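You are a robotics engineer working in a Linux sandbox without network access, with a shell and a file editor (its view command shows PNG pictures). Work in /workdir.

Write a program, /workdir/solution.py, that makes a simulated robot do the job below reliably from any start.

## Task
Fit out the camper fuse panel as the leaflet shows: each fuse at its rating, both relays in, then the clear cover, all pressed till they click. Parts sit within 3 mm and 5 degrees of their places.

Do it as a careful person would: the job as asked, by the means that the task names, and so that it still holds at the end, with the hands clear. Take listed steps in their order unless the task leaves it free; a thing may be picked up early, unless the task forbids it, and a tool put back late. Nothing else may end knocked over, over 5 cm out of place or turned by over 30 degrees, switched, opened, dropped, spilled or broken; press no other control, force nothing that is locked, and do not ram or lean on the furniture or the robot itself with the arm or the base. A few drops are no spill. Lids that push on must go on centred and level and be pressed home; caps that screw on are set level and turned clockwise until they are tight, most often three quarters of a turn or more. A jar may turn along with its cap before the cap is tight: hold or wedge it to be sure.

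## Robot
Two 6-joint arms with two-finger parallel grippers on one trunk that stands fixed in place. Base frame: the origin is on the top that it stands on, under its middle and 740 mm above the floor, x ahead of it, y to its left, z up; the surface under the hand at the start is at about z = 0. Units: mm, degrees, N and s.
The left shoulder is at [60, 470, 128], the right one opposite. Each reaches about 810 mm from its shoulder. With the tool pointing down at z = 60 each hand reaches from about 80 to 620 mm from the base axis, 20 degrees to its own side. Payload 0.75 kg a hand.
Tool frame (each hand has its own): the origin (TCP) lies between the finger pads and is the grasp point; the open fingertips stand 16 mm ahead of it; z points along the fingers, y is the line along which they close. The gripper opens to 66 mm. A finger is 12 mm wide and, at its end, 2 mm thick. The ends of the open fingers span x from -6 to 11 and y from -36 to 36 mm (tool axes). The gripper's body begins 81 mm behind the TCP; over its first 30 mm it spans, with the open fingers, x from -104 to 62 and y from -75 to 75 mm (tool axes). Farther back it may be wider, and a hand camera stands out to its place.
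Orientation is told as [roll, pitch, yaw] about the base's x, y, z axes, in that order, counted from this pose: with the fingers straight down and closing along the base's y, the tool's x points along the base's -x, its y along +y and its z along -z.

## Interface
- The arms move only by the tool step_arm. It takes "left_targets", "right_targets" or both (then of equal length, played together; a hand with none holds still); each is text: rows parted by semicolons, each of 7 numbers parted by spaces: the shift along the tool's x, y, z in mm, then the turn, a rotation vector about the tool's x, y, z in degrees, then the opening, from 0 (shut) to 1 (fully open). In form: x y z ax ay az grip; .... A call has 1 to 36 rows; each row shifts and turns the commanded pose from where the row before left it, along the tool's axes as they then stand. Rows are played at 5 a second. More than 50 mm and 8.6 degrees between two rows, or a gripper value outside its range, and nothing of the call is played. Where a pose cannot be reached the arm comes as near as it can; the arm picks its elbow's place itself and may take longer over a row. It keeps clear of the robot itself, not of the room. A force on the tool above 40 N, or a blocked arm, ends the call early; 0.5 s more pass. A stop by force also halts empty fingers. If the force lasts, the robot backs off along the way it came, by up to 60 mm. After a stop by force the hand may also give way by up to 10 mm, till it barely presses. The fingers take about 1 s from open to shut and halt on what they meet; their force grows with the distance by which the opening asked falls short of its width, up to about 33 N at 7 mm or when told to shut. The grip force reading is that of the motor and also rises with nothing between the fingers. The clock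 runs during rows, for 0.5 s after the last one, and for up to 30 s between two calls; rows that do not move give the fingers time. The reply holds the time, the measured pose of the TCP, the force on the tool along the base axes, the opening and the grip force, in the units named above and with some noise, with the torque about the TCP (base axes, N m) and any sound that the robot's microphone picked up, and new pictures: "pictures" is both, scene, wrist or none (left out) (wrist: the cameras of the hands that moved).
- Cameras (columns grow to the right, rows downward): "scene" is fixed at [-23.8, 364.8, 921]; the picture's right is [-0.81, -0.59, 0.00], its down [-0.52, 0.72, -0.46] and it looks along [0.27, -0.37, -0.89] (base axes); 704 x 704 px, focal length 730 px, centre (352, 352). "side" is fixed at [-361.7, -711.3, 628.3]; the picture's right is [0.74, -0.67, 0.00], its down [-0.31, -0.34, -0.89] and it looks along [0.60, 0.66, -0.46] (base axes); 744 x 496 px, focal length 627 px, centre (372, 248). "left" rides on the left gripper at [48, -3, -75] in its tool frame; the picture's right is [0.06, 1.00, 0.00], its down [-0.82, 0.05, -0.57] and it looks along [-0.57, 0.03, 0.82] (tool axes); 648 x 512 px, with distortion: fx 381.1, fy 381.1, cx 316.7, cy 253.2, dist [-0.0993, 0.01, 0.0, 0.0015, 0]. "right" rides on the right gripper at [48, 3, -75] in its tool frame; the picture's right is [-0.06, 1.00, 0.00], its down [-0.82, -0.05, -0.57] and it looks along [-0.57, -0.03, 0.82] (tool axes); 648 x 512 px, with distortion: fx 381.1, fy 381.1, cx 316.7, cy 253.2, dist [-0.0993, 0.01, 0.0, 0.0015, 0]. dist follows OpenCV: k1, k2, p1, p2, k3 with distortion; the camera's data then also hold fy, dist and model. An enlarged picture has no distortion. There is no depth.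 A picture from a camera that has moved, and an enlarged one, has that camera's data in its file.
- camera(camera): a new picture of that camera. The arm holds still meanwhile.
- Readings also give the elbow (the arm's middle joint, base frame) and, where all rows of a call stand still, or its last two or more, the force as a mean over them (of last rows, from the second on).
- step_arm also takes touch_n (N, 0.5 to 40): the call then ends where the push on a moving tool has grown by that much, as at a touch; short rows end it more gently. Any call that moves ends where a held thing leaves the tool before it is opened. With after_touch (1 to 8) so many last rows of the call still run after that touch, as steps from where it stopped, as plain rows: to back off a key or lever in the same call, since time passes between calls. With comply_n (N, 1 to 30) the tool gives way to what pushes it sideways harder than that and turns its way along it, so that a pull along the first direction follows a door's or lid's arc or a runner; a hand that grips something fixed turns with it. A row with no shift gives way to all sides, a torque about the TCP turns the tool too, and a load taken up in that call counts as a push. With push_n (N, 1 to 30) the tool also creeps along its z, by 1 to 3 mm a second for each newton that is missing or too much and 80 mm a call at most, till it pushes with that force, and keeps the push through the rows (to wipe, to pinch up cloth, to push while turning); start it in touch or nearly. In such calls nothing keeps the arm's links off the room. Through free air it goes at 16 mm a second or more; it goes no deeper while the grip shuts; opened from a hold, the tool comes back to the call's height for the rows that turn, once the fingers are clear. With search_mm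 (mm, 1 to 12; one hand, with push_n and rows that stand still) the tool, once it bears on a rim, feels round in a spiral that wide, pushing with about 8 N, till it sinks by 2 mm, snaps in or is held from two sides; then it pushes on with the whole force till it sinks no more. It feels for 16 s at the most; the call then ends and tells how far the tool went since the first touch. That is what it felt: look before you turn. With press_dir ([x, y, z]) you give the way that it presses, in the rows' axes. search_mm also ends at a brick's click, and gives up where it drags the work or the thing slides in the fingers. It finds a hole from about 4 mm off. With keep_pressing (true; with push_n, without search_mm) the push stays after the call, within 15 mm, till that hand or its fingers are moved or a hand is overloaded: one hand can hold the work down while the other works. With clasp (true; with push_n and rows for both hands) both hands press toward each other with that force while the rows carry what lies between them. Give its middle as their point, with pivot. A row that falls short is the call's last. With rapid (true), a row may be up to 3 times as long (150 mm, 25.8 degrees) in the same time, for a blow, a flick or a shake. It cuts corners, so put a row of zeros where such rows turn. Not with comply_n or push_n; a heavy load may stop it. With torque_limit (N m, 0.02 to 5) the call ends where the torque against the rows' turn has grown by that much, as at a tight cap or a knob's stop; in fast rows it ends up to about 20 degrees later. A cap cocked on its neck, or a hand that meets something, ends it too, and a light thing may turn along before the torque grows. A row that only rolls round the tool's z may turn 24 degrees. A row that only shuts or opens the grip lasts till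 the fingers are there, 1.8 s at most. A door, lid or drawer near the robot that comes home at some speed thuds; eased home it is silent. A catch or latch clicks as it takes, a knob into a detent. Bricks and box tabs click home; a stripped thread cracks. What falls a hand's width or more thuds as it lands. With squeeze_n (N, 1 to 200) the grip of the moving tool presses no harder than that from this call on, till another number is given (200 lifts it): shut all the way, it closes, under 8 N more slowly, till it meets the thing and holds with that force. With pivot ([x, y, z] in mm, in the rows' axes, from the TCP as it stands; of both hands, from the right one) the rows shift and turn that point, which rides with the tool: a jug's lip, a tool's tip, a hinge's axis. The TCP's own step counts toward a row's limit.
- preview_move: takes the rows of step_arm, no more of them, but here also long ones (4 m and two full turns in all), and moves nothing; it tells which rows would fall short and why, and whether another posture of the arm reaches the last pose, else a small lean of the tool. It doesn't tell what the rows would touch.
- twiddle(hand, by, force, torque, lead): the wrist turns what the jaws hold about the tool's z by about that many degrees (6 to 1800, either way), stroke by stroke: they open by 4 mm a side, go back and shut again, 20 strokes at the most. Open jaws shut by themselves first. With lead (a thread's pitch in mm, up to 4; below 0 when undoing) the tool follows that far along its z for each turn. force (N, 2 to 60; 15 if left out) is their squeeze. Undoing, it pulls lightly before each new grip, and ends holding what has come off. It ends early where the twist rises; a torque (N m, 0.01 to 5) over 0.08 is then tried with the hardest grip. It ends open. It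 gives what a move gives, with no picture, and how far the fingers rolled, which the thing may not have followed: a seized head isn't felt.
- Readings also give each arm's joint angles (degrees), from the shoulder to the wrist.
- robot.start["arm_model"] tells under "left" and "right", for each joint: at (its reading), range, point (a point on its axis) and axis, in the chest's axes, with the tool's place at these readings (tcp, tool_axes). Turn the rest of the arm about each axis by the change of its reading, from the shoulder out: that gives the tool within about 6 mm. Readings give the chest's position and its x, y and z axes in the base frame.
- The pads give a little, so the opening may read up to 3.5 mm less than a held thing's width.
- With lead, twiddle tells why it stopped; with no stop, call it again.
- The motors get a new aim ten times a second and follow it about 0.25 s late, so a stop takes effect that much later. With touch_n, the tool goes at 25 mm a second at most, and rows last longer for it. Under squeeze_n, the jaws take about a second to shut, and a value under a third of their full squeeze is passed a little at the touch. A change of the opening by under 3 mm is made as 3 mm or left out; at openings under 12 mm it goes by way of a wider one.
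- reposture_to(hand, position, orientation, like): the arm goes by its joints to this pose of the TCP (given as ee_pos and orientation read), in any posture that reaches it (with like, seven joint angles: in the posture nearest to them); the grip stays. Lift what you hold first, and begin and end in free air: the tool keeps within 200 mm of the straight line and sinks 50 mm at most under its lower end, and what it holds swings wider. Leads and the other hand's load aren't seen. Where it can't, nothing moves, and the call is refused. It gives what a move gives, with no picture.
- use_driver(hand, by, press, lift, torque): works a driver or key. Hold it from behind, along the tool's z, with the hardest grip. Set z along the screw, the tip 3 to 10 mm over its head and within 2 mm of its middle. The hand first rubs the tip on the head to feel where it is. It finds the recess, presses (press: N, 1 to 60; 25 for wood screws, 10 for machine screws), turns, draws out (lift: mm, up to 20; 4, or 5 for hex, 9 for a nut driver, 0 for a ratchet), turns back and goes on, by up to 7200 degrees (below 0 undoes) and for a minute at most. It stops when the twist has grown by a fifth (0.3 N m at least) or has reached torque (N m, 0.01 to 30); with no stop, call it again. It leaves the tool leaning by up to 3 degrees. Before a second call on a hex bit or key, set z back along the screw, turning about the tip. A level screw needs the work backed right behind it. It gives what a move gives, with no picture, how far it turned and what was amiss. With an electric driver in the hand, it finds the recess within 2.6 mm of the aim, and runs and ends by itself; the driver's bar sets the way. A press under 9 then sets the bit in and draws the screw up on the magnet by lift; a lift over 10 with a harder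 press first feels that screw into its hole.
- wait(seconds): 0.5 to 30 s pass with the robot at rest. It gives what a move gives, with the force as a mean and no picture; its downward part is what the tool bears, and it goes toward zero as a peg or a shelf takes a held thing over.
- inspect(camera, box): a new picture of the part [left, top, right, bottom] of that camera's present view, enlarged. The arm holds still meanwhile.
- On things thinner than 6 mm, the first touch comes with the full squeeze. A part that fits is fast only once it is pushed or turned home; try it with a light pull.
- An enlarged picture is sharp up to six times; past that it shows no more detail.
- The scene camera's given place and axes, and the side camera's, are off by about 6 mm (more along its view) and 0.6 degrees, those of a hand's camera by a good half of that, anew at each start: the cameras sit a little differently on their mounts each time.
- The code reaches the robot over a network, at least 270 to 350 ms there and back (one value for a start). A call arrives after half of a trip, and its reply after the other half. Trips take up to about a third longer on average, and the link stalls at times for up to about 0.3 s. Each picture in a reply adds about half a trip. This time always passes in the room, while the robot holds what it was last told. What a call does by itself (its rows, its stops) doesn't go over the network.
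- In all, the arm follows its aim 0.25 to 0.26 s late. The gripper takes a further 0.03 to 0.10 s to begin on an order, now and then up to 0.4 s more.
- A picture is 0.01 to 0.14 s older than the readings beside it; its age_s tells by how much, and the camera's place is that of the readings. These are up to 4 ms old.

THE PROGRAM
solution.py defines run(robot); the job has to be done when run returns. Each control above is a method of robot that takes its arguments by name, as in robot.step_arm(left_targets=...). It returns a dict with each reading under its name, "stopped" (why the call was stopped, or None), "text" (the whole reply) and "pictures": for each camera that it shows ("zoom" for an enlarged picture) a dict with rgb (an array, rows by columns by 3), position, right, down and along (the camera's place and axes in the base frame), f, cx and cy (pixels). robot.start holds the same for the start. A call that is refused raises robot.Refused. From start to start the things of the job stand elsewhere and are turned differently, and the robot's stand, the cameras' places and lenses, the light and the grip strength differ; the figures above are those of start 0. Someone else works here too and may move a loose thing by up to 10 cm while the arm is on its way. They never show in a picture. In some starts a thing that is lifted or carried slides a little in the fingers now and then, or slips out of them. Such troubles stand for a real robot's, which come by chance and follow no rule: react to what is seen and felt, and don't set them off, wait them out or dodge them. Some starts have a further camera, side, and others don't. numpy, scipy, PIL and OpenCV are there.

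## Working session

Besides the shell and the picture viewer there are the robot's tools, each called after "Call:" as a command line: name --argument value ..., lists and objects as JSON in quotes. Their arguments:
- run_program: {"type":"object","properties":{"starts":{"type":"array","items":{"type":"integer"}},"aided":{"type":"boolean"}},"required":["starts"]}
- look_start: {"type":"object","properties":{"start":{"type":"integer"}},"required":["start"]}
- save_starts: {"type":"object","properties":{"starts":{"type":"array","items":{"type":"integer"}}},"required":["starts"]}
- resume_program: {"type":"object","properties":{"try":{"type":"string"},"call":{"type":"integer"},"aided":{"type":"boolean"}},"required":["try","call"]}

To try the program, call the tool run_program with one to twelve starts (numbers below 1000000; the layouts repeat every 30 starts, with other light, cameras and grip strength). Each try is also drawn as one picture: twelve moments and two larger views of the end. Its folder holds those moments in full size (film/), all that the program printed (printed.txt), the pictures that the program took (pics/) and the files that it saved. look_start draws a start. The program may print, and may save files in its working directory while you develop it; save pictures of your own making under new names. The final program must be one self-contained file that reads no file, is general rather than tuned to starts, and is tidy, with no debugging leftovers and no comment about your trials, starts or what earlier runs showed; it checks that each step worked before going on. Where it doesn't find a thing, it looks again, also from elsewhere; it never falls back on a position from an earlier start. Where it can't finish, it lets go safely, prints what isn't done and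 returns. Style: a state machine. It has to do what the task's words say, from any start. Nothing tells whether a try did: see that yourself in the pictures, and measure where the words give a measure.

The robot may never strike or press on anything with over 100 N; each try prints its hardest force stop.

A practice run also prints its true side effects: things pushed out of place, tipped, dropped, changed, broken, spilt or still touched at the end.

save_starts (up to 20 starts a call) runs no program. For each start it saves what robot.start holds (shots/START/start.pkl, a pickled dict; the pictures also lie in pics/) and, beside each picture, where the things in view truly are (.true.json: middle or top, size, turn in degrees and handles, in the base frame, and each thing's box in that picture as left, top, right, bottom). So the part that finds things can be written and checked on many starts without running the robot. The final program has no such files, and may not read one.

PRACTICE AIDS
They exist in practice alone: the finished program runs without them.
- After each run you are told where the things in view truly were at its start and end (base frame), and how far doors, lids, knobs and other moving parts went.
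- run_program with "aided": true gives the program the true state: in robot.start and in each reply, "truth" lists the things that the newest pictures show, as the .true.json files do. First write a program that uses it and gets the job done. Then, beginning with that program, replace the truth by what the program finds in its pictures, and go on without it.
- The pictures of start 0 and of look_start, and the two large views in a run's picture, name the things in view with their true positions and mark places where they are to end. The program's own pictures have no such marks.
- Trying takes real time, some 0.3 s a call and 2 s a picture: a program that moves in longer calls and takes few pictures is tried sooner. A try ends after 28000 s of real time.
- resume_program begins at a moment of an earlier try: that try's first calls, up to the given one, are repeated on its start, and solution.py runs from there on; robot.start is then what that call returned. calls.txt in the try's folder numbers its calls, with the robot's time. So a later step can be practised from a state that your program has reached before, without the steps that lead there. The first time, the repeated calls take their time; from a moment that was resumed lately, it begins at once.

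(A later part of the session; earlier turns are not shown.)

```bash
cd /workdir && cat src/g_find.py; cat dev.py lib.py
```

```text
# ---------------------------------------------------------------------------
# Finding things: roughly on a map of the bench, then closely in one picture
# ---------------------------------------------------------------------------
CELL = 2.5
FIXED = 1e-3
MAP_X, MAP_Y = np.arange(-20, 690, CELL), np.arange(-740, 480, CELL)


def bench_map(views, colour, z):
    """For each cell of the level z, the evidence for a colour: from -1 to 1, and 0 if unseen."""
    total = count = 0.0
    for view in views:
        like, shown = view.plan(likeness(view, colour), np.eye(4), MAP_X, MAP_Y, z)
        steepness = view.pose[2, 3] / np.hypot(view.pose[2, 3], np.hypot(
            MAP_X[:, None] - view.pose[0, 3], MAP_Y - view.pose[1, 3]))
        weight = shown * (steepness > 0.45) * steepness ** 2
        total, count = total + weight * (2 * like - 1), count + weight
    return (total / np.maximum(count, 0.15)).astype(np.float32)


def map_values(evidence, points):
    """A map's values under these points; 0 beyond its edges."""
    rows, columns = np.rint((points[:, :2] - [MAP_X[0], MAP_Y[0]]) / CELL).astype(int).T
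    inside = (rows >= 0) & (rows < len(MAP_X)) & (columns >= 0) & (columns < len(MAP_Y))
    return evidence[rows * inside, columns * inside] * inside


def spot_area(evidence, low, high, yaws, rim=8.0):
    """The level pose at which a rectangle is best filled and its rim clear, and how well."""
    steps = np.arange(-int((max(norm(low), norm(high)) + rim) / CELL), 1) * CELL
    grid = np.stack(np.meshgrid(*[np.r_[steps, -steps[-2::-1]]] * 2, indexing="ij"), -1)
    best = (-1.0, None)
    for yaw in yaws:
        local = grid @ turn_z(yaw)[:2, :2]
        beyond = np.maximum(low - local, local - high).max(axis=2)
        inside = ramp(beyond, CELL / 2, -CELL / 2).astype(np.float32)
        template = 2 * inside - (beyond < rim)
        score = cv2.filter2D(evidence, -1, template, borderType=cv2.BORDER_CONSTANT)
        r, c = np.unravel_index(score.argmax(), score.shape)
        if score[r, c] / abs(template).sum() > best[0]:
            best = (score[r, c] / abs(template).sum(), flat(MAP_X[r], MAP_Y[c], yaw))
    return best


def spot_patches(views, colour, radius, z):
    """Places of lone patches of a colour, the clearest first, each with its score."""
    found = []
    core, outer = (disc(r / CELL).astype(np.float32) for r in (radius, radius + 26))
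    gap = disc((radius + 18) / CELL)
    outer -= np.pad(gap, (len(outer) - len(gap)) // 2)
    for view in views:
        like = np.maximum(bench_map([view], colour, z), 0)
        like = cv2.morphologyEx(like, cv2.MORPH_CLOSE, disc(2))
        score = cv2.filter2D(like, -1, core / core.sum()) - cv2.filter2D(like, -1, outer / outer.sum())
        score = blur(score, 1.5)
        for r, c in np.argwhere((score == cv2.dilate(score, gap)) & (score > 0.12)):
            place = np.array([MAP_X[r], MAP_Y[c], z])
            sight = view.pose[:3, 3] - place
            found.append((score[r, c] * (sight[2] / norm(sight)) ** 2, place))
    places = []
    for score, place in sorted(found, key=lambda item: -item[0]):
        if all(norm(place - other) > 28 for _, other in places):
            places.append((score, place))
    return places


def colour_finder(view, colour, shape, pose, held=False):
    """Goes by a part's colour, less its faint glow on other things, lettering and glare filled in."""
    like = likeness(view, colour)
    if shape is FUSE and (like > 0.9).any():
        _, saturation, value = tones(view)
        chroma = saturation * value
        usual = np.percentile(chroma[like > 0.9], 80)
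        glow = (0.1, 0.28) if colour in ("green", "blue") and not held else (0.18, 0.5)
        glare = ramp(chroma, 45, 65) * ramp(value, 200, 240)
        like *= np.maximum(ramp(chroma / usual, *glow), glare)
    pixels_per_mm = view.focal[0] / norm(shape.centre(pose) - view.pose[:3, 3])
    like = cv2.morphologyEx(like, cv2.MORPH_CLOSE, disc(5 if shape is COVER else 1 + 1.2 * pixels_per_mm))
    if shape is FUSE:
        filled = binary_fill_holes(like > 0.7)
        holes = cv2.dilate((filled & (like <= 0.7)).astype(np.uint8), disc(2))
        like = np.maximum(like, holes * cv2.erode(filled.astype(np.uint8), disc(1)))
    return AreaFinder(view, like, shape)


def close_finder(view, colour, shape, pose, held=False):
    if shape is RELAY:
        return EdgeFinder(view, shape, pose)
    return colour_finder(view, colour, shape, pose, held)


def mark_darkness(view, shape, pose):
    """How much darker the place of the mark is than the top face as a whole, up to 1."""
    middle = shape.mark.mean(axis=0)
    mark = np.vstack([middle + spread * (shape.mark - middle) for spread in (0.15, 0.35, 0.55, -0.25)])
    face = np.array([(x, y, middle[2]) for x in range(-10, 11, 4) for y in range(-10, 11, 4)])
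    dark, light = (sample(view.grey, view.pixels(pose, points)) for points in (mark, face))
    return 1 - np.median(dark) / (np.percentile(light, 60) + 1)


def keyed(view, shape, pose):
    """The pose turned about its axis so that the mark is in place, if that can be seen."""
    sight = (inv(pose) @ view.pose)[:3, 3] - shape.high * UP
    if (shape.mark is None or sight[2] < 0.17 * norm(sight)
            or not view.shows(view.pixels(pose, shape.high * UP))):
        return pose
    poses = [pose @ flat(0, 0, yaw) for yaw in (0, 90, 180, 270)]
    darkness = np.array([mark_darkness(view, shape, guess) for guess in poses])
    second, first = np.sort(darkness)[-2:]
    return poses[darkness.argmax()] if first > max(second, 0) + 0.35 else pose


def metal_evidence(view, colour, shape, body):
    """For each pixel, whether it shows a pin: from -1 to 1, and 0 behind a finger."""
    if shape is RELAY:
        green = blur(view.rgb[..., 1], 0.7)
        ring = cv2.dilate(body, np.ones((9, 9)), iterations=int(np.sqrt(body.sum()) / 10) + 1) > body
        usual = np.percentile(green[ring], 70) if ring.any() else 255
        metal = np.maximum(likeness(view, "brass"), ramp(green, usual + 15, usual + 35)
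                           * ramp(green, 180, 210) * (body == 0))
    else:
        metal = 1 - sum(likeness(view, name) for name in ("wood", "brown", colour))
    return (2 * metal - 1) * (view.hidden == 0)


def right_way_up(view, colour, shape, pose, margin=0.0):
    """Of the poses with the same outline, the one that the pins and the mark agree with.

    With a margin (mm squared), the given pose stands unless another is better by that much.
    """
    body = stencil(view.size, [view.pixels(pose, shape.points)])
    evidence = metal_evidence(view, colour, shape, body)
    pixels_per_mm = view.focal[0] / norm(shape.centre(pose) - view.pose[:3, 3])

    def agreement(guess):
        eye = (inv(guess) @ view.pose)[:3, 3]
        pins = stencil(view.size, [view.pixels(guess, corners(*pin)) for pin in shape.pins])
        score = evidence[(pins > 0) & ((body == 0) | (eye[2] < 0))].sum()
        if guess[2, 2] > 0.9:
            score = max(score, 0.0)
        if shape.mark is not None and eye[2] > shape.high[2]:
            mark = stencil(view.size, [view.pixels(guess, shape.mark)]) > 0
            darkness = ramp(mark_darkness(view, shape, guess), 0.15, 0.45)
            score += 3 * (2 * darkness * (evidence[mark] < 0) - 1).sum()
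        return score / pixels_per_mm ** 2

    guesses = [shape.placed(pose @ turn, shape.centre(pose)) for turn in shape.look_alikes()]
    best = max((guess for guess in guesses if shape is RELAY or guess[2, 2] > -0.7), key=agreement)
    return pose if margin and agreement(best) < max(agreement(pose) + margin, 10) else best


def freedom(pose, axis, turn_about, turn_across, shift_along, shift_across):
    """How far a fit may move a pose about and along each of its own axes, given one axis."""
    along = abs(np.asarray(axis, float) @ pose[:3, :3]) > 0.7
    return np.r_[np.where(along, turn_about, turn_across), np.where(along, shift_along, shift_across)]


def level(shape, pose):
    """The nearest pose in which the body rests on one of its faces."""
    up = pose[2, :3]
    face = pose[:3, :3] @ (np.sign(up) * (abs(up) == abs(up).max()))
    axis = np.cross(face, (0, 0, 1))
    turn = rot(axis / max(norm(axis), 1e-9) * np.degrees(np.arccos(min(face[2], 1.0))))
    return shape.placed(turn @ pose[:3, :3], shape.centre(pose))


def at_height(view, shape, pose, foot):
    """The pose slid along the line of sight till the body's foot is at this height."""
    sight = shape.centre(pose) - view.pose[:3, 3]
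    return shift(*(sight * (foot - shape.foot(pose)) / sight[2])) @ pose


def find_part(view, colour, shape, centre, reach, support):
    """A resting part's pose from a picture of its place, and how well it fits.

    `support` gives the height of what lies under a point.
    """
    rests = [np.eye(4), frame((90, 0, 0))] + [frame((0, 90, 0))] * (shape is FUSE)
    turns = [[flat(0, 0, yaw) @ rest for yaw in range(0, 180, 6)] for rest in rests]
    pose = shape.placed(np.eye(4), centre)
    pose, fill = colour_finder(view, colour, shape, pose).match(
        [shape.placed(turn, centre) for turn in turns[0][::2] + turns[1][::2]], reach)
    if fill < 0.1:
        return pose, 0.0
    finder = close_finder(view, colour, shape, pose)
    guesses = []
    for group, foot in itertools.product(turns, (0, shape.pin_length, HOLDER_Z, DECK_Z, DECK_Z + 6)):
        poses = [at_height(view, shape, shape.placed(turn, shape.centre(pose)), foot) for turn in group]
        guess, fill = finder.match(poses, 10)
        ground = support(shape.centre(guess))
        if foot == ground or (group is turns[0] and (0 < foot - ground <= shape.pin_length
                                                     or (foot, ground) == (HOLDER_Z, 0))):
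            guesses.append((fill, foot, guess))
    found = []
    for fill, foot, guess in sorted(guesses, key=lambda item: -item[0])[:3]:
        guess, _ = finder.fit(guess, freedom(guess, UP, 8, FIXED, 1, 8), finder.reaches[:2] * 2)
        guess = right_way_up(view, colour, shape, guess)
        if guess[2, 2] > 0.9 and foot == 0:  # on the bench, its pins can only point up
            guess = shape.placed(guess @ frame((180, 0, 0)), shape.centre(guess))
        guess = at_height(view, shape, guess, foot)
        guess, quality = finder.fit(guess, freedom(guess, UP, 5, FIXED, 0.3, 5))
        found.append(((fill + quality) / 2, quality, at_height(view, shape, guess, foot)))
    score, quality, pose = max(found, key=lambda item: item[0], default=(0.0, 0.0, pose))
    if quality < 0.5:
        leaning, ground = pose, support(shape.centre(pose))
        for reaches in ((4, 3, 2.5, 1.5), (1.5, 0.8, 0.5, 0.4)):
            leaning = at_height(view, shape, leaning, np.clip(shape.foot(leaning), ground, ground + 9))
            leaning, other = finder.fit(leaning, (12, 12, 12, 1, 1, 1), reaches)
        if other > max(0.65, quality + 0.3) and abs(leaning[2, :3]).max() < 0.99:
            return keyed(view, shape, leaning), other
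    return keyed(view, shape, pose), score


def slid_along(finder, pose):
    """The cover's pose shifted along its length as far as the ends that are in view ask for."""
    ys, slides = np.arange(-240, 241, 2.0), np.arange(-110, 111, 2.0)
    like, shown = finder.view.plan(finder.image, pose, np.arange(-12, 13, 4.0), ys, COVER.high[2])
    evidence = 2 * ((2 * like - 1) * shown).mean(axis=0)
    scores = [evidence[abs(ys - slide) < COVER.high[1]].sum() - 0.2 * abs(slide) for slide in slides]
    return pose @ shift(y=slides[np.argmax(scores)])


def fit_cover(view, guess, reach, lengthwise=8.0):
    """The cover's pose at the height and slope of the guess, and how well it fits."""
    finder, foot = colour_finder(view, "clear", COVER, guess), COVER.foot(guess)
    pose = finder.match([COVER.placed(flat(0, 0, yaw) @ guess, COVER.centre(guess))
                         for yaw in range(-20, 21, 2)], reach)[0]
    for stage in (1, 2):
        pose = at_height(view, COVER, pose, foot)
        if stage == 2:
            pose = slid_along(finder, pose @ shift(y=(inv(pose) @ guess)[1, 3]))
        pose, quality = finder.fit(pose, (FIXED, FIXED, 5, 8, lengthwise, 1), (7, 4, 2.5, 1.5, 1))
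    inside = (stencil(view.size, [view.pixels(pose, COVER.points)]) > 0) & (view.hidden == 0)
    fill = 2 * finder.image[inside].sum() / (inside.sum() + 1) - 1
    return at_height(view, COVER, pose, foot), (quality + fill) / 2


def find_cover(view, guess, support):
    """The cover's pose on the bench, on the panel, or propped on something; and its fit."""
    guess = level(COVER, guess)
    best, quality = fit_cover(view, at_height(view, COVER, guess, 0.0), 35)
    if max(support(point) for point in apply(best, COVER.hull)) > 0:
        guess, quality = best, quality + 0.03
        for foot, slope in ((LABEL_Z + 2, 0), (0, 5), (0, -5), (0, 9), (0, -9)):
            other = at_height(view, COVER, guess @ frame((slope, 0, 0)), foot)
            other, better = fit_cover(view, other, 20)
            if better > quality:
                best, quality = other, better
    return best, quality


def find_again(view, colour, shape, pose):
    """A part's pose from the hand that is about to take it; None if it isn't there."""
    if shape is COVER:
        found, quality = fit_cover(view, pose, 12, FIXED)
        along = (inv(found) @ pose)[1, 3]  # from this near, its ends only tell of a large shift
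        return found @ shift(y=along) if quality > 0.35 and abs(along) < 20 else None
    finder = close_finder(view, colour, shape, pose)
    best, least = None, 0.85
    for yaw in (0, -5, 5, -10, 10):
        match, fill = finder.match([shape.placed(flat(0, 0, yaw) @ pose, shape.centre(pose))], 12)
        guess, quality = finder.fit(match, freedom(match, UP, 4, FIXED, 2, 4))
        if quality < 0.8 and abs(guess[2, 3] - match[2, 3]) > 3:
            guess, quality = finder.fit(match, freedom(match, UP, 4, FIXED, FIXED, 4))
        if fill + quality > least:
            best, least = guess, fill + quality + 0.03
    if best is not None and shape is RELAY:
        best = keyed(view, shape, right_way_up(view, colour, shape, best, 60))
    return best


def centred(shape, hold):
    """A part's pose in the tool's axes once the fingers have squared and centred it."""
    axis = hold[:3, abs(hold[1, :3]).argmax()]
    turn = rot(np.degrees(np.cross(axis, (0, np.sign(axis[1]), 0)))) @ hold[:3, :3]
    return shape.placed(turn, shape.centre(hold) * [1, 0, 1])


def blindness(shape, hold):
    """From 0 to 1, how nearly the hand's camera looks along a held fuse, which hides its lean."""
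    _, y, z = apply(inv(hold), EYE) - shape.high * UP
    return ramp(np.degrees(np.arctan2(abs(y), z)), 16, 8) if shape is FUSE else 0.0


def find_held(view, colour, shape, hold):
    """A held part's pose in the tool's axes, from where it was before; None if it isn't seen."""
    pose, closing = view.tool @ hold, view.tool[:3, 1]
    whole = copy.copy(view)
    whole.hidden = np.zeros_like(view.hidden)
    finder = close_finder(whole, colour, shape, pose, held=True)
    sigma = freedom(pose, closing, 6, 0.6, 0.7, 4)
    tight = sigma / [1 + 30 * blindness(shape, hold), 1, 1, 1, 1, 1]
    best, quality = finder.fit(finder.match([pose], 3)[0] if shape is RELAY else pose, tight)
    if shape is FUSE and (quality < 0.7 or not alike(best, pose, 5, 8)):
        outline = EdgeFinder(whole, shape, pose)  # glare takes a face's colour, but not its edges
        other, better = outline.fit(outline.match([pose], 3)[0], tight)
        if better > 0.75:
            best, quality = other, better
    if quality < 0.7:
        poses = [shape.placed(frame(angle * closing) @ pose, shape.centre(pose) + near * view.pose[:3, 2])
                 for near in (0, -5, 5, 10) for angle in (0, -8, 8, -16, 16, -26, 26, -38, 38)]
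        other = finder.fit(finder.match(poses, 12)[0], sigma, [1.6 * r for r in finder.reaches[:2]])[0]
        other, better = finder.fit(other, sigma)
        if better > quality + 0.12:
            best, quality = other, better
    found = inv(view.tool) @ keyed(view, shape, best)
    if shape is COVER:  # its ends are seen too poorly to tell of a shift along it
        found = found @ shift(y=(apply(inv(found), PAD) - apply(inv(hold), PAD))[1])
    return found if quality > 0.35 else None


# ======== development only ========
import pickle,os,sys,types,time,glob,json
np.set_printoptions(suppress=True,precision=2,linewidth=200)
_m=types.ModuleType('sol'); sys.modules['sol']=_m
for _n,_c in list(globals().items()):
    if isinstance(_c,type) and _n in('View','Arm','Linkage','Bench','Part','Grip','Plan','Job','Blocks','Descent','Shape'): _c.__module__='sol'; setattr(_m,_n,_c)
SHAPES=dict(FUSE=FUSE,RELAY=RELAY,COVER=COVER,FUSE_HOLDER=FUSE_HOLDER,RELAY_HOLDER=RELAY_HOLDER)
class Spy:
    def __init__(s,r,n=0): s.r,s.n,s.start,s.Refused,s.t,s.truth=r,n,r.start,r.Refused,0,{}
    def __getattr__(s,k):
        f=getattr(s.r,k)
        def g(**kw):
            s.n+=1
            try: x=f(**kw)
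            except s.Refused as e: print('   !!REFUSED',k,e); raise
            s.t=x.get('t',s.t)
            for t in x.get('truth',[]) or []: s.truth.setdefault(t['name'],[]).append((s.n,t))
            ex=[l for l in x['text'].split('\n') if l and not l.startswith(('t:','left_','right_','left j','right j','chest','pict','stops so far')) ]
            if ex and k in('step_arm','reposture_to'): print('   !!',s.n,k[:4],[e.replace('the commanded pose is now the measured one','').replace('since the first touch','')[:100] for e in ex])
            return x
        return g
class Pk(pickle.Pickler):
    def persistent_id(s,o):
        if isinstance(o,Spy): return 'robot'
        if isinstance(o,Shape): return [k for k,v in SHAPES.items() if v is o][0]
    def reducer_override(s,o):
        if isinstance(o,View):
            d=dict(o.__dict__); d['rgb']=cv2.imencode('.png',o.rgb.astype(np.uint8))[1]; d['grey']=None; d['hidden']=np.packbits(o.hidden)
            return _mkview,(),d,None,None,_setview
        return NotImplemented
def _mkview(): return View.__new__(View)
def _setview(v,d):
    v.__dict__.update(d); v.rgb=cv2.imdecode(d['rgb'],1).astype(np.float32); v.grey=v.rgb.mean(2); v.hidden=np.unpackbits(d['hidden'])[:v.grey.size].reshape(v.grey.shape)
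for _f in(_mkview,_setview): _f.__module__='sol'; setattr(_m,_f.__name__,_f)
def save(o,f):
    with open(f,'wb') as h: Pk(h).dump(o)
def load(f,robot=None):
    class U(pickle.Unpickler):
        def persistent_load(s,k): return robot if k=='robot' else SHAPES[k]
    return U(open(f,'rb')).load()
def light(a):
    b=copy.copy(a); b.optics=None; b.sightings=[]; b.reply={k:v for k,v in a.reply.items() if k not in('pictures','truth')}; return b
SPY=None
def watch(name,fmt):
    f=globals()[name]
    def g(*a,**k):
        r=f(*a,**k); print('    ',name,fmt(r,*a,**k)); return r
    globals()[name]=g
def install(robot):
    global SPY
    SPY=robot; os.makedirs('st',exist_ok=True)
    import builtins; _lf=open('log.txt','w')
    def _pr(*a,**k):
        builtins.print(*a,file=_lf,flush=True)
        if a and str(a[0]).startswith('Not done'): builtins.print(*a)
    globals()['print']=_pr
    step=Job.step
    def mystep(s,state):
        for a in s.arms: a.reply={k:v for k,v in a.reply.items() if k not in('pictures','truth')}
        save((s,state),f'st/{SPY.n:04d}_{state}.pkl')
        print(f'[{SPY.n}] t={SPY.t:.0f} {state} {s.part.name if s.part else ""} {s.arm.side if s.arm else ""}',flush=True)
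        t0=time.process_time()
        try: r=getattr(s,state)()
        except (Halted,Dropped,s.robot.Refused) as e:
            import traceback; print('   EXC',type(e).__name__,[f'{x.name}:{x.lineno}' for x in traceback.extract_tb(e.__traceback__)][1:],s.arm.pose[:3,3],s.arm.width)
            class J: 
                robot=s.robot
            def boom(): raise e
            setattr(s,state,boom)
            try: r=step(s,state)
            finally: delattr(s,state)
        if state=='plan' and s.plan_made:
            p=s.plan_made; sg=lambda T:int(round(lean_of(T)*np.sign(-T[2,0]+1e-6)))
            print('     plan',p.arm.side,sg(p.grip.tool(s.part.pose)),'>',sg(p.grip.tool(p.target)),'open',p.grip.opening,'cost %.1f'%p.cost,'final' if p.final else ('station',p.target[:3,3],p.target[2,:3]),'cpu %.1f'%(time.process_time()-t0))
        if state=='calibrate' and s.bench.panel is not None:
            print('     panel',twist(s.bench.panel))
            for a in s.arms: print('     ',a.side,len(a.sightings),a.offsets,a.mount,a.mount_prior[1][3]<1,'resid',np.array([twist(inv(s.bench.panel)@a.true_pose(q)@a.camera@seen) for q,seen,w in a.sightings]).std(0))
        if state=='read':
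            b=s.bench; print('     leaflet',None if b.leaflet is None else twist(b.leaflet@shift(96.5))[2:5],'holders',[twist(p)[2:5] for _,p in b.holders],[(p.colour,None if p.pose is None else p.pose[:2,3].round(),len(p.other_places)) for p in b.parts if not p.fitted])
        return r
    Job.step=mystep
    look=Arm.look
    def mylook(s,*a,**k):
        v=look(s,*a,**k); v.n=SPY.n; w=copy.copy(v); w.arm=light(s); save(w,f'st/v{SPY.n:04d}.pkl'); return v
    Arm.look=mylook
    watch('find_part',lambda r,v,*a:f'v{v.n} q={r[1]:.2f} {a[1].centre(r[0])} up {r[0][2,:3]} moved {a[1].centre(r[0])-a[2]}')
    watch('fit_cover',lambda r,v,g,*a:f'v{v.n} q={r[1]:.2f} {twist(r[0])} moved {twist(inv(g)@r[0])}')
    watch('find_again',lambda r,v,c,sh,p:f'v{SPY.n} q={LASTQ[0]:.2f} fill={LASTQ[1]:.2f} '+('None' if r is None else str(twist(inv(p)@r))))
    watch('find_held',lambda r,v,c,sh,p:f'v{SPY.n} q={LASTQ[0]:.2f} w={v.width} '+('None' if r is None else str(twist(inv(p)@r))))
    tp=track_panel
    def mytp(v,g,reach,sigma):
        r=tp(v,g,reach,sigma)
        if reach<8: print('     panel here',f'v{v.n}',None if r is None else (len(r[1]),twist(inv(g)@r[0])))
        return r
    globals()['track_panel']=mytp
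    touch,push=Descent.touch,Arm.push
    def mytouch(s,*a):
        n=SPY.n; LASTQ[2]=s; touch(s,*a); print('     touch',SPY.n-n,s.offset,'F',s.arm.force,'rot',rotvec(s.arm.pose@inv(s.target)))
    def mypush(s,f,*a):
        r=push(s,f,*a); tool,places,axes=s.linkage.chain(s.q)
        print(f'       {"F" if f>7 else "f"}{f} {LASTQ[2].offset} {s.force} lead',s.angles(s.command)-s.q,'rot',rotvec(s.pose@inv(LASTQ[2].target))); return r
    Descent.touch,Arm.push=mytouch,mypush
    settle=Arm.settle
    def mysettle(s,t,*a):
        n=SPY.n; d=s.pose[:3,3]-t[:3,3]; r=settle(s,t,*a)
        if not a or SPY.n>n: print('     settle' if not a else '     SHORT',d,s.pose[:3,3]-t[:3,3],'F',s.force)
        return r
    Arm.settle=mysettle
    ag=Arm.grip
    def mygrip(s,o,*a,**k):
        r=ag(s,o,*a,**k)
        if k: print('     grip',s.width,s.reply[s.side+'_grasp_force'])
        return r
    Arm.grip=mygrip
LASTQ=[0,0,None]
_fp,_mt=Finder.fit,Finder.match
def _myfit(*a,**k):
    r=_fp(*a,**k); LASTQ[0]=r[1]; return r
def _mymatch(*a,**k):
    r=_mt(*a,**k); LASTQ[1]=r[1]; return r
Finder.fit,Finder.match=_myfit,_mymatch
def resume(robot,run,n,state=None):
    f=sorted(glob.glob(f'/workdir/runs/{run}/st/{n:04d}_{state or "*"}.pkl'),key=os.path.getmtime)[0]
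    spy=Spy(robot,n); install(spy); job,state=load(f,spy)
    for a in job.arms: a.__dict__.setdefault('clicks',0); a.__dict__.setdefault('adrift',False)
    for p in job.bench.parts: p.__dict__.setdefault('rests',[]); p.__dict__.setdefault('misses',[]); p.__dict__.setdefault('put_off',False)
    job.__dict__.setdefault('clicks_before',0); job.__dict__.setdefault('failed_lines',[])
    return job,state
def run(robot):
    spy=Spy(robot); install(spy); Job(spy).run()
import glob,pickle,json,os,sys,time
for _f in sorted(glob.glob('/workdir/src/[a-y]_*.py')): exec(compile(open(_f).read(),_f,'exec'))
from show import mosaic
np.set_printoptions(suppress=True,precision=2,linewidth=170)
def start(i): return pickle.load(open(f'/workdir/shots/{i}/start.pkl','rb'))
def truth(i):
    T={}
    for f in glob.glob(f'/workdir/shots/{i}/pics/*.true.json'):
        for t in json.load(open(f))['things']: T[(t['name'],tuple(t['centre']))]=t
    return list(T.values())
def loadpic(f):
    p={k:(np.array(v) if isinstance(v,list) else v) for k,v in json.load(open(f[:-4]+'.json')).items()}; p['rgb']=cv2.imread(f)[...,::-1].copy(); return p
def bgr(v): return np.ascontiguousarray(v.rgb[...,::-1].astype(np.uint8))
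def drawpts(im,uv,c=(0,0,255),r=1):
    for p in np.reshape(uv,(-1,2)):
        if abs(p).max()<5000: cv2.circle(im,tuple(int(x) for x in np.rint(p*16)),r*16,c,-1,cv2.LINE_AA,4)
PAN={0:(350,-50),1:(400,-100),2:(350,-50),3:(350,-100),4:(350,-100),5:(350,-150),6:(350,-100),7:(400,-100),8:(400,-150),9:(400,-100),10:(350,0),11:(400,-50),12:(400,-50),13:(400,-50),14:(400,-50),15:(350,-50),16:(400,-50),17:(400,0),18:(400,-100),19:(350,-50),20:(400,0),21:(400,-50),22:(400,-50),23:(400,-150),24:(400,-100),25:(400,-50),26:(400,0),27:(400,0),28:(400,-100),29:(400,-50)}
def views(run):
    out=[]
    for d in pickle.load(open(f'/workdir/runs/{run}/views.pkl','rb')):
        v=View.__new__(View); v.__dict__.update(d); v.rgb=v.rgb.astype(np.float32); v.grey=v.rgb.mean(2); out.append(v)
    return out
def state(run): return pickle.load(open(f'/workdir/runs/{run}/state.pkl','rb'))
R15=['015_start2','015_start9','015_start22','015_start57','015_start48']
def cviews(run):
    V=views(run); S=state(run)
    for h in('left','right','scene'):
        vs=[v for v in V if v.side==h]
        if vs and not hasattr(vs[0],'bench'):
            w=bench_colour([v for v in vs if v.tag in('high','cal','scene')])
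            for v in vs: v.bench=w
    for v in V:
        if v.side!='scene':
            a=Arm.__new__(Arm); a.__dict__.update(S[0][v.side]); a.linkage=Linkage.__new__(Linkage); a.linkage.__dict__.update(S[0][v.side]['linkage']); a.bench_colour=v.bench; a.place_view(v)
    return V
PAL=dict(wood=(90,90,60),brown=(20,60,110),clear=(200,160,120),grey=(220,220,220),red=(0,0,255),orange=(0,140,255),yellow=(0,255,255),green=(0,255,0),blue=(255,0,0),purple=(255,0,200))
def classes(v):
    im=np.zeros(v.rgb.shape,np.uint8)
    for c,p in PAL.items(): im[likeness(v,c)>.5]=p
    return im
def drawshape(v,shape,P,im=None,k=1):
    im=bgr(v) if im is None else im
    drawpts(im,v.pixels(P,shape.edges(v,P,1.5,shape is RELAY)[0]),(0,0,255),1)
    for p in shape.pins: cv2.polylines(im,[cv2.convexHull(v.pixels(P,corners(*p)).astype(np.int32))],True,(255,0,0))
    if shape.mark is not None: cv2.polylines(im,[v.pixels(P,shape.mark).astype(np.int32)],True,(0,255,0))
    return im

class FakeRobot:
    def __init__(s,i): s.start=start(i)
def truebench(i):
    r=FakeRobot(i); A=[Arm(r,h) for h in('left','right')]; B=Bench(A); T=truth(i); B.panel=flat(*PAN[i],0)
    g=lambda n:[t for t in T if n in t['name']]
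    t=g('leaflet')[0]; B.leaflet=flat(*t['centre'][:2],t['yaw']+90)@shift(-96.5)
    B.holders=[(sh,flat(*t['centre'][:2],t['yaw']+90)) for n,sh in(('fuse holder',FUSE_HOLDER),('relay holder',RELAY_HOLDER)) for t in g(n)]
    rel=g('cube')
    for p in B.parts+[B.spare]:
        p.rough=False
        if p.shape is FUSE: t=g(p.colour)[0]; p.pose=flat(*t['centre'][:2],t['yaw']+90,20)
        elif p.shape is COVER: t=g('cover')[0]; p.pose=flat(*t['centre'][:2],t['yaw']+90)
        else:
            t=rel.pop(0); p.pose=shift(*t['centre'])@flat(0,0,t['yaw']+90)@(frame((-90,0,0)) if t['tilt'] else np.eye(4))@shift(z=-7)
    B.wood=np.ones((len(MAP_X),len(MAP_Y)))
    return A,B

# ---- dev pickles offline
_src=open('/workdir/dev.py').read(); exec(compile(_src,'dev.py','exec'))
def rv(run,n): return load(f'/workdir/runs/{run}/st/v{n:04d}.pkl')
def rs(run,n,state='*'): return load(sorted(glob.glob(f'/workdir/runs/{run}/st/{n:04d}_{state}.pkl'),key=os.path.getmtime)[0])
```

```bash
cd /workdir && ls runs/052_start45 | head -20; grep -n "" runs/052_start45/log.txt | tail -40 | cut -c1-260
```

```text
calls.txt
film
film.png
log.txt
pics
printed.txt
solution.py
st
359:       f2 [ 0.55  1.92 -4.94] [2.6 1.6 0.6] lead [ 0.09  0.29  0.29  0.27 -0.04 -0.27] rot [ 1.15 -2.15 -0.87]
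360:[686] t=1596 press second relay right
361:     touch 7 [-0.04 -0.04 -0.04] F [0.6 0.8 2.7] rot [ 0.41 -0.01  0.15]
362:       F14 [-0.26 -0.82 -0.73] [ 6.2  7.8 14.4] lead [-0.12  1.08  1.25  0.19  0.01  0.17] rot [0.43 0.07 0.34]
363:       F20 [-0.46 -0.93 -1.03] [ 2.3  1.3 17.3] lead [-0.03  1.76  1.28  0.44 -0.36 -0.14] rot [0.42 0.07 0.33]
364:       F23 [-0.23 -1.05 -1.45] [ 1.5  1.6 21.2] lead [ 0.1   2.34  1.38  0.21 -0.32  0.09] rot [0.63 0.16 0.31]
365:       F25 [ 0.09 -0.71 -3.98] [ 3.4 -0.2 23.1] lead [ 0.44  2.47  1.41  0.56 -0.5   0.04] rot [0.73 0.34 0.28]
366:   !! 700 step ['heard: snap']
367:       F26 [-0.01 -1.01 -4.48] [ 3.9  2.4 22.6] lead [ 0.24  2.73  1.42  0.29  0.17 -0.14] rot [0.73 0.34 0.27]
368:       F22 [-0.02 -1.35 -5.01] [ 1.3 -2.  21.8] lead [ 0.28  2.76  1.26  0.63 -0.4  -0.17] rot [0.62 0.34 0.27]
369:     PRESS height 1.3822023550794889 clicks 1
370:       f0 [-0.09 -1.14 -5.2 ] [-1.6 -0.8  8. ] lead [ 0.13  0.83  0.37  0.06 -0.4  -0.05] rot [0.53 0.54 0.28]
371:[703] t=1624 next_part second relay right
372:[703] t=1624 locate cover right
373:     fit_cover v705 q=0.90 [   0.     -0.     93.37  317.71 -324.      0.  ] moved [ 0.   -0.    0.37 -6.5   0.13  0.  ]
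374:[705] t=1628 plan cover right
375:     plan right 0 > 0 open 60 cost 0.0 final cpu 0.1
376:[705] t=1628 pick cover right
377:     fit_cover v707 q=0.93 [  -0.     -0.     93.22  315.39 -323.69    0.  ] moved [-0.    0.   -0.15  0.44  2.3   0.  ]
378:     find_again v707 q=0.87 fill=0.19 [-0.    0.   -0.15  0.44 -0.    0.  ]
379:     settle [0.05 1.46 1.04] [ 1.03 -0.59  0.87] F [-6.  -4.4  0.3]
380:     grip 46.4 25.4
381:     find_held v714 q=0.95 w=46.4 [ 0.19 -0.21 -0.01 -0.3   0.1  -1.51]
382:[715] t=1649 carry cover right
383:     find_held v716 q=0.96 w=46.4 [-0.19  0.1   0.04 -0.07 -0.1   0.07]
384:     find_held v719 q=0.93 w=46.4 [ 0.16 -0.03 -0.17  0.18  0.08  0.33]
385:[719] t=1662 insert cover right
386:     panel here v720 None
387:     touch 5 [ 0.76 -0.83  0.88] F [-0.6 -0.4  2.4] rot [-0.   -0.01 -0.16]
388:   !! 726 step ['the right tool went : [-0.2, 0.1, -1.6]', 'heard: snap', 'stopped in row 3 (right hand): it sank and bears again, or is held from two sides; ']
389:     SEEK [ 2.74 -1.03 -0.41  1.02  2.93 -0.88] tip [ 1.    2.93 -0.88]
390:       f2 [ 1.    2.93 -8.88] [-0.1 -1.   2.3] lead [ 0.09 -0.05 -0.11 -0.03 -0.41  0.01] rot [ 2.75 -1.02 -0.41]
391:[729] t=1687 press cover right
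392:     touch 7 [ 0.7   0.03 -0.87] F [2.6 5.  8.5] rot [ 0.58 -0.44 -0.07]
393:       F22 [ 0.6   0.03 -0.77] [ 5.7  6.8 20.4] lead [ 0.14  1.81  1.3   0.25 -0.15 -0.11] rot [ 0.58 -0.44 -0.07]
394:     PRESS height 0.23229662953592367 clicks 1
395:       f0 [ 0.7   0.23 -0.77] [-1.8 -4.1  1.2] lead [ 0.05 -0.01  0.19  0.02 -0.25 -0.08] rot [ 0.58 -0.44 -0.06]
396:[741] t=1705 next_part cover right
397:[741] t=1705 finish  right
398:[741] t=1705 leave  right
```

```bash
cd /workdir && grep -n "^\[\|!!\|SEEK\|PRESS\|DROP" runs/052_start46/log.txt | cut -c1-220 | sed -n 1,140p
```

```text
1:[0] t=0 start 30 A fuse 
2:[5] t=10 survey 30 A fuse left
3:[24] t=41 calibrate 30 A fuse right
8:[42] t=103 read 30 A fuse left
10:[42] t=103 locate 30 A fuse left
12:[44] t=131 plan 30 A fuse left
14:[44] t=131 pick 30 A fuse left
19:[54] t=150 carry 30 A fuse left
21:#### DROP [271.  54.  80.]
23:[58] t=155 recover 30 A fuse left
24:[59] t=157 locate 30 A fuse left
26:[61] t=159 locate 30 A fuse left
28:[63] t=163 survey 30 A fuse left
29:[83] t=203 read 30 A fuse right
31:[83] t=203 locate 30 A fuse right
33:[85] t=216 plan 30 A fuse right
34:[85] t=216 drag 30 A fuse right
37:[100] t=242 locate 30 A fuse right
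39:[102] t=244 plan 30 A fuse right
41:[102] t=244 pick 30 A fuse right
46:[113] t=273 carry 30 A fuse left
49:[117] t=283 set_down 30 A fuse left
53:[129] t=300 locate 30 A fuse left
55:[131] t=302 plan 30 A fuse left
57:[131] t=302 pick 30 A fuse left
62:[142] t=329 carry 30 A fuse left
64:[143] t=329 put_aside 30 A fuse left
66:[145] t=336 set_down 30 A fuse left
70:[157] t=353 locate 30 A fuse left
72:[159] t=357 plan 30 A fuse left
74:[159] t=357 pick 30 A fuse left
79:[167] t=381 carry 30 A fuse left
82:[171] t=394 insert 30 A fuse left
85:   !! 178 step ['the left tool went : [-0.9, -0.2, -6.0]', 'stopped in row 3 (left hand): it sank and bears again, or is held from two sides; ']
87:     SEEK [0.57 1.16 0.03 1.02 0.28 6.21] tip [-0.74 -0.45 -6.48]
89:[182] t=416 press 30 A fuse left
94:   !! 195 step ['heard: snap']
97:     PRESS height -0.6168711599955508 clicks 1
99:[198] t=442 next_part 30 A fuse left
100:[198] t=442 locate 50 A fuse left
102:[200] t=445 plan 50 A fuse left
104:[200] t=445 pick 50 A fuse left
109:[208] t=467 carry 50 A fuse left
112:[212] t=481 insert 50 A fuse left
115:   !! 224 step ['the left tool went : [-0.3, -1.3, -5.8]', 'stopped in row 3 (left hand): it sank and bears again, or is held from two sides; ']
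117:     SEEK [-2.07  0.5   0.06  0.99  0.42  5.9 ] tip [-0.85  0.01 -6.8 ]
119:[228] t=514 press 50 A fuse left
124:   !! 241 step ['heard: snap']
127:     PRESS height -0.3812049273160163 clicks 1
129:[244] t=537 next_part 50 A fuse left
130:[244] t=537 locate 20 A fuse left
132:[246] t=541 plan 20 A fuse left
134:[246] t=541 pick 20 A fuse left
140:[258] t=568 carry 20 A fuse left
142:#### DROP [324. 113. 117.]
144:[262] t=577 recover 20 A fuse left
145:[263] t=579 locate 20 A fuse left
147:[265] t=581 locate 20 A fuse left
149:[267] t=587 survey 20 A fuse left
150:[286] t=621 read 20 A fuse right
152:[286] t=621 locate 20 A fuse right
154:[290] t=643 plan 20 A fuse left
156:[290] t=643 pick 20 A fuse left
160:[301] t=673 locate 20 A fuse left
162:[303] t=679 plan 20 A fuse left
164:[303] t=679 pick 20 A fuse left
169:[314] t=709 carry 20 A fuse left
172:[318] t=726 insert 20 A fuse left
175:   !! 327 step ['the left tool went : [-0.5, 0.0, -5.1]', 'stopped in row 3 (left hand): it sank and bears again, or is held from two sides; ']
177:     SEEK [0.02 1.7  0.58 0.26 1.75 5.8 ] tip [ 0.13 -1.75 -6.89]
179:   !! 331 step ['stopped in row 7 (left hand): the force on the tool passed its limit at 40 N (the readings are from ']
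181:[331] t=748 recover 20 A fuse left
182:   !! 332 step ['stopped in row 5 (left hand): the force on the tool passed its limit at 40 N (the readings are from ']
183:[332] t=749 survey 20 A fuse left
184:[352] t=789 read 20 A fuse right
186:[352] t=789 locate 20 A fuse right
188:[354] t=803 locate 20 A fuse right
190:[356] t=809 locate 20 A fuse right
192:[358] t=814 locate 20 A fuse right
194:[360] t=818 locate 20 A fuse right
196:[362] t=822 press 20 A fuse right
201:   !! 376 step ['heard: snap']
204:     PRESS height 0.9314009590106487 clicks 1
206:[379] t=848 next_part 20 A fuse right
207:[379] t=848 locate 60 A fuse right
209:[382] t=860 plan 60 A fuse left
211:[382] t=860 pick 60 A fuse left
217:[391] t=879 carry 60 A fuse left
219:#### DROP [385.  12. 110.]
221:[396] t=891 recover 60 A fuse left
222:[397] t=893 locate 60 A fuse left
224:[399] t=896 locate 60 A fuse left
226:[401] t=901 survey 60 A fuse left
227:[420] t=938 read 60 A fuse right
229:[420] t=938 locate 60 A fuse right
231:[422] t=950 plan 60 A fuse right
233:[422] t=950 pick 60 A fuse right
239:[434] t=976 carry 60 A fuse right
242:[438] t=992 set_down 60 A fuse right
246:[449] t=1010 locate 60 A fuse right
248:[451] t=1012 plan 60 A fuse right
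250:[451] t=1012 pick 60 A fuse right
255:[461] t=1032 carry 60 A fuse right
258:[465] t=1043 insert 60 A fuse right
261:   !! 473 step ['the right tool went : [0.5, -0.1, -6.4]', 'stopped in row 3 (right hand): it sank and bears again, or is held from two sides; ']
263:     SEEK [-2.46 -0.68 -0.   -0.02 -0.19  7.49] tip [ 0.16 -0.77 -5.19]
265:[477] t=1064 press 60 A fuse right
271:   !! 494 step ['heard: snap']
274:     PRESS height -0.01984698547576258 clicks 1
276:[497] t=1096 next_part 60 A fuse right
277:[497] t=1096 locate 40 A fuse right
279:[499] t=1100 plan 40 A fuse right
281:[499] t=1100 pick 40 A fuse right
287:[512] t=1134 carry 40 A fuse right
290:[517] t=1157 insert 40 A fuse right
293:   !! 526 step ['the right tool went : [-0.7, -2.1, -7.3]', 'stopped in row 3 (right hand): it sank and bears again, or is held from two sides; ']
295:     SEEK [ 1.57 -1.01 -0.16 -0.28 -1.43  5.73] tip [-0.03 -1.1  -6.96]
297:[530] t=1182 press 40 A fuse right
305:   !! 546 step ['heard: snap']
308:     PRESS height -0.029910298077854947 clicks 1
310:[549] t=1210 next_part 40 A fuse right
311:[549] t=1210 locate first relay right
313:[551] t=1213 plan first relay right
315:[551] t=1213 pick first relay right
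321:[564] t=1250 carry first relay left
323:#### DROP [152.  29. 181.]
324:   !! 567 step ['heard: thud']
326:[568] t=1259 recover first relay left
327:[569] t=1260 locate first relay left
329:[571] t=1263 plan first relay left
331:[571] t=1263 pick first relay left
336:[582] t=1296 carry first relay left
339:[585] t=1303 set_down first relay left
343:[596] t=1319 locate first relay left
345:[598] t=1321 plan first relay left
347:[598] t=1321 pick first relay left
349:[602] t=1341 locate first relay right
351:[604] t=1345 locate first relay right
353:[607] t=1355 survey first relay right
354:[627] t=1400 read first relay left
```

```bash
cd /workdir && sed -n 160,206p runs/052_start46/log.txt | cut -c1-260; sed -n 325,334p runs/052_start46/calls.txt | cut -c1-400
```

```text
[301] t=673 locate 20 A fuse left
     find_part v303 q=0.91 [413.96 213.16   4.45] up [ 0. -1.  0.] moved [0.46 0.09 0.76]
[303] t=679 plan 20 A fuse left
     plan left -35 > 55 open 43 cost 2.7 final cpu 0.0
[303] t=679 pick 20 A fuse left
     find_again v306 q=0.62 fill=0.73 [-0.    0.1  -0.   -0.29 -1.17  0.13]
     settle [ 0.49  0.25 -0.63] [ 1.48 -1.19  1.31] F [ 7.2 -2.4 -4.7]
     grip 27.8 33.0
     find_held v313 q=0.83 w=27.8 [-4.34 -0.29 -0.44 -0.02  1.3  -1.11]
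[314] t=709 carry 20 A fuse left
     find_held v315 q=0.85 w=27.8 [ 0.61  0.   -0.1   0.    0.06  0.02]
     find_held v318 q=0.84 w=27.8 [ 0.44 -0.09  0.18 -0.36  1.48 -0.19]
[318] t=726 insert 20 A fuse left
     panel here v319 None
     touch 7 [0.18 0.11 1.44] F [ 2.  -1.1  2.9] rot [ 1.31 -0.34  0.87]
   !! 327 step ['the left tool went : [-0.5, 0.0, -5.1]', 'stopped in row 3 (left hand): it sank and bears again, or is held from two sides; ']
     find_held v328 q=0.00 w=27.8 None
     SEEK [0.02 1.7  0.58 0.26 1.75 5.8 ] tip [ 0.13 -1.75 -6.89]
       f2 [-0.01 -1.54 -6.9 ] [ 1.4 -3.2  1.1] lead [-0.02  0.02  0.05 -0.91 -0.05  0.81] rot [-0.01 -1.69  0.48]
   !! 331 step ['stopped in row 7 (left hand): the force on the tool passed its limit at 40 N (the readings are from ']
   EXC Halted ['insert:2263', 'let_go:2035', 'withdraw:1951'] [390.35  27.11  63.33] 38.7
[331] t=748 recover 20 A fuse left
   !! 332 step ['stopped in row 5 (left hand): the force on the tool passed its limit at 40 N (the readings are from ']
[332] t=749 survey 20 A fuse left
[352] t=789 read 20 A fuse right
     leaflet [  3.   616.37 -92.45] holders [array([147. , 265. , 117.5]), array([   0. ,  275. , -122.5])] [('yellow', array([160., -48.]), 2), ('blue', array([318., 205.]), 1), ('orange', array([258., 100.]), 0), ('grey', array([178., -52.]), 3), ('grey', ar
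[352] t=789 locate 20 A fuse right
     find_part v354 q=0.00 [158.03 -46.84  29.62] up [0. 0. 1.] moved [-1.97  0.66 -0.38]
[354] t=803 locate 20 A fuse right
     find_part v356 q=0.00 [155.51 -49.34  28.12] up [0. 0. 1.] moved [-4.49 -1.84 -1.88]
[356] t=809 locate 20 A fuse right
     find_part v358 q=0.00 [178.16 -98.15  27.93] up [0. 0. 1.] moved [-1.84  1.85 -2.07]
[358] t=814 locate 20 A fuse right
     find_part v360 q=0.00 [175.87 -96.9   20.29] up [0. 0. 1.] moved [-4.13  3.1  -9.71]
[360] t=818 locate 20 A fuse right
     find_part v362 q=0.92 [398.87  -5.18  45.7 ] up [-0. -0.  1.] moved [-8.63 -5.18 15.7 ]
[362] t=822 press 20 A fuse right
     touch 8 [-0.51  1.05  0.35] F [2.1 3.5 4.8] rot [0.1  0.04 0.47]
       F14 [-1.12 -0.74 -0.66] [ 9.7 12.2 15.2] lead [ 0.24 -0.22  1.13  0.24  0.25  0.17] rot [-0.2   0.13  0.49]
       F20 [-1.33 -0.34 -0.86] [-6.3 -9.  12.2] lead [ 0.38  0.59  1.37  0.33 -0.4   0.1 ] rot [-0.2   0.13  0.49]
       F23 [-1.53 -0.57 -1.27] [ 2.3  1.5 22.2] lead [ 0.35  1.57  1.95  0.18 -0.28  0.1 ] rot [-0.3   0.13  0.49]
   !! 376 step ['heard: snap']
       F25 [-0.99  0.03 -4.97] [ 5.   3.2 23.5] lead [ 0.45  1.83  1.75  0.49 -0.03  0.1 ] rot [-0.3  -0.07  0.45]
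       F22 [-0.79  0.26 -5.07] [-5.4 -7.1 19.9] lead [0.37 1.82 1.61 0.07 0.02 0.19] rot [-0.2  -0.06  0.45]
     PRESS height 0.9314009590106487 clicks 1
       f0 [-0.56  0.7  -5.09] [ -8.5 -11.4   5.3] lead [ 0.35 -0.79  1.33  0.33 -0.65  0.11] rot [-0.4   0.13  0.49]
[379] t=848 next_part 20 A fuse right
325 734.6 s step_arm
326 735.8 s step_arm
327 741.7 s step_arm
328 742.0 s inspect
329 743.7 s step_arm
330 745.4 s step_arm
331 747.5 s step_arm
332 749.4 s step_arm
333 757.5 s step_arm
334 759.9 s step_arm
```

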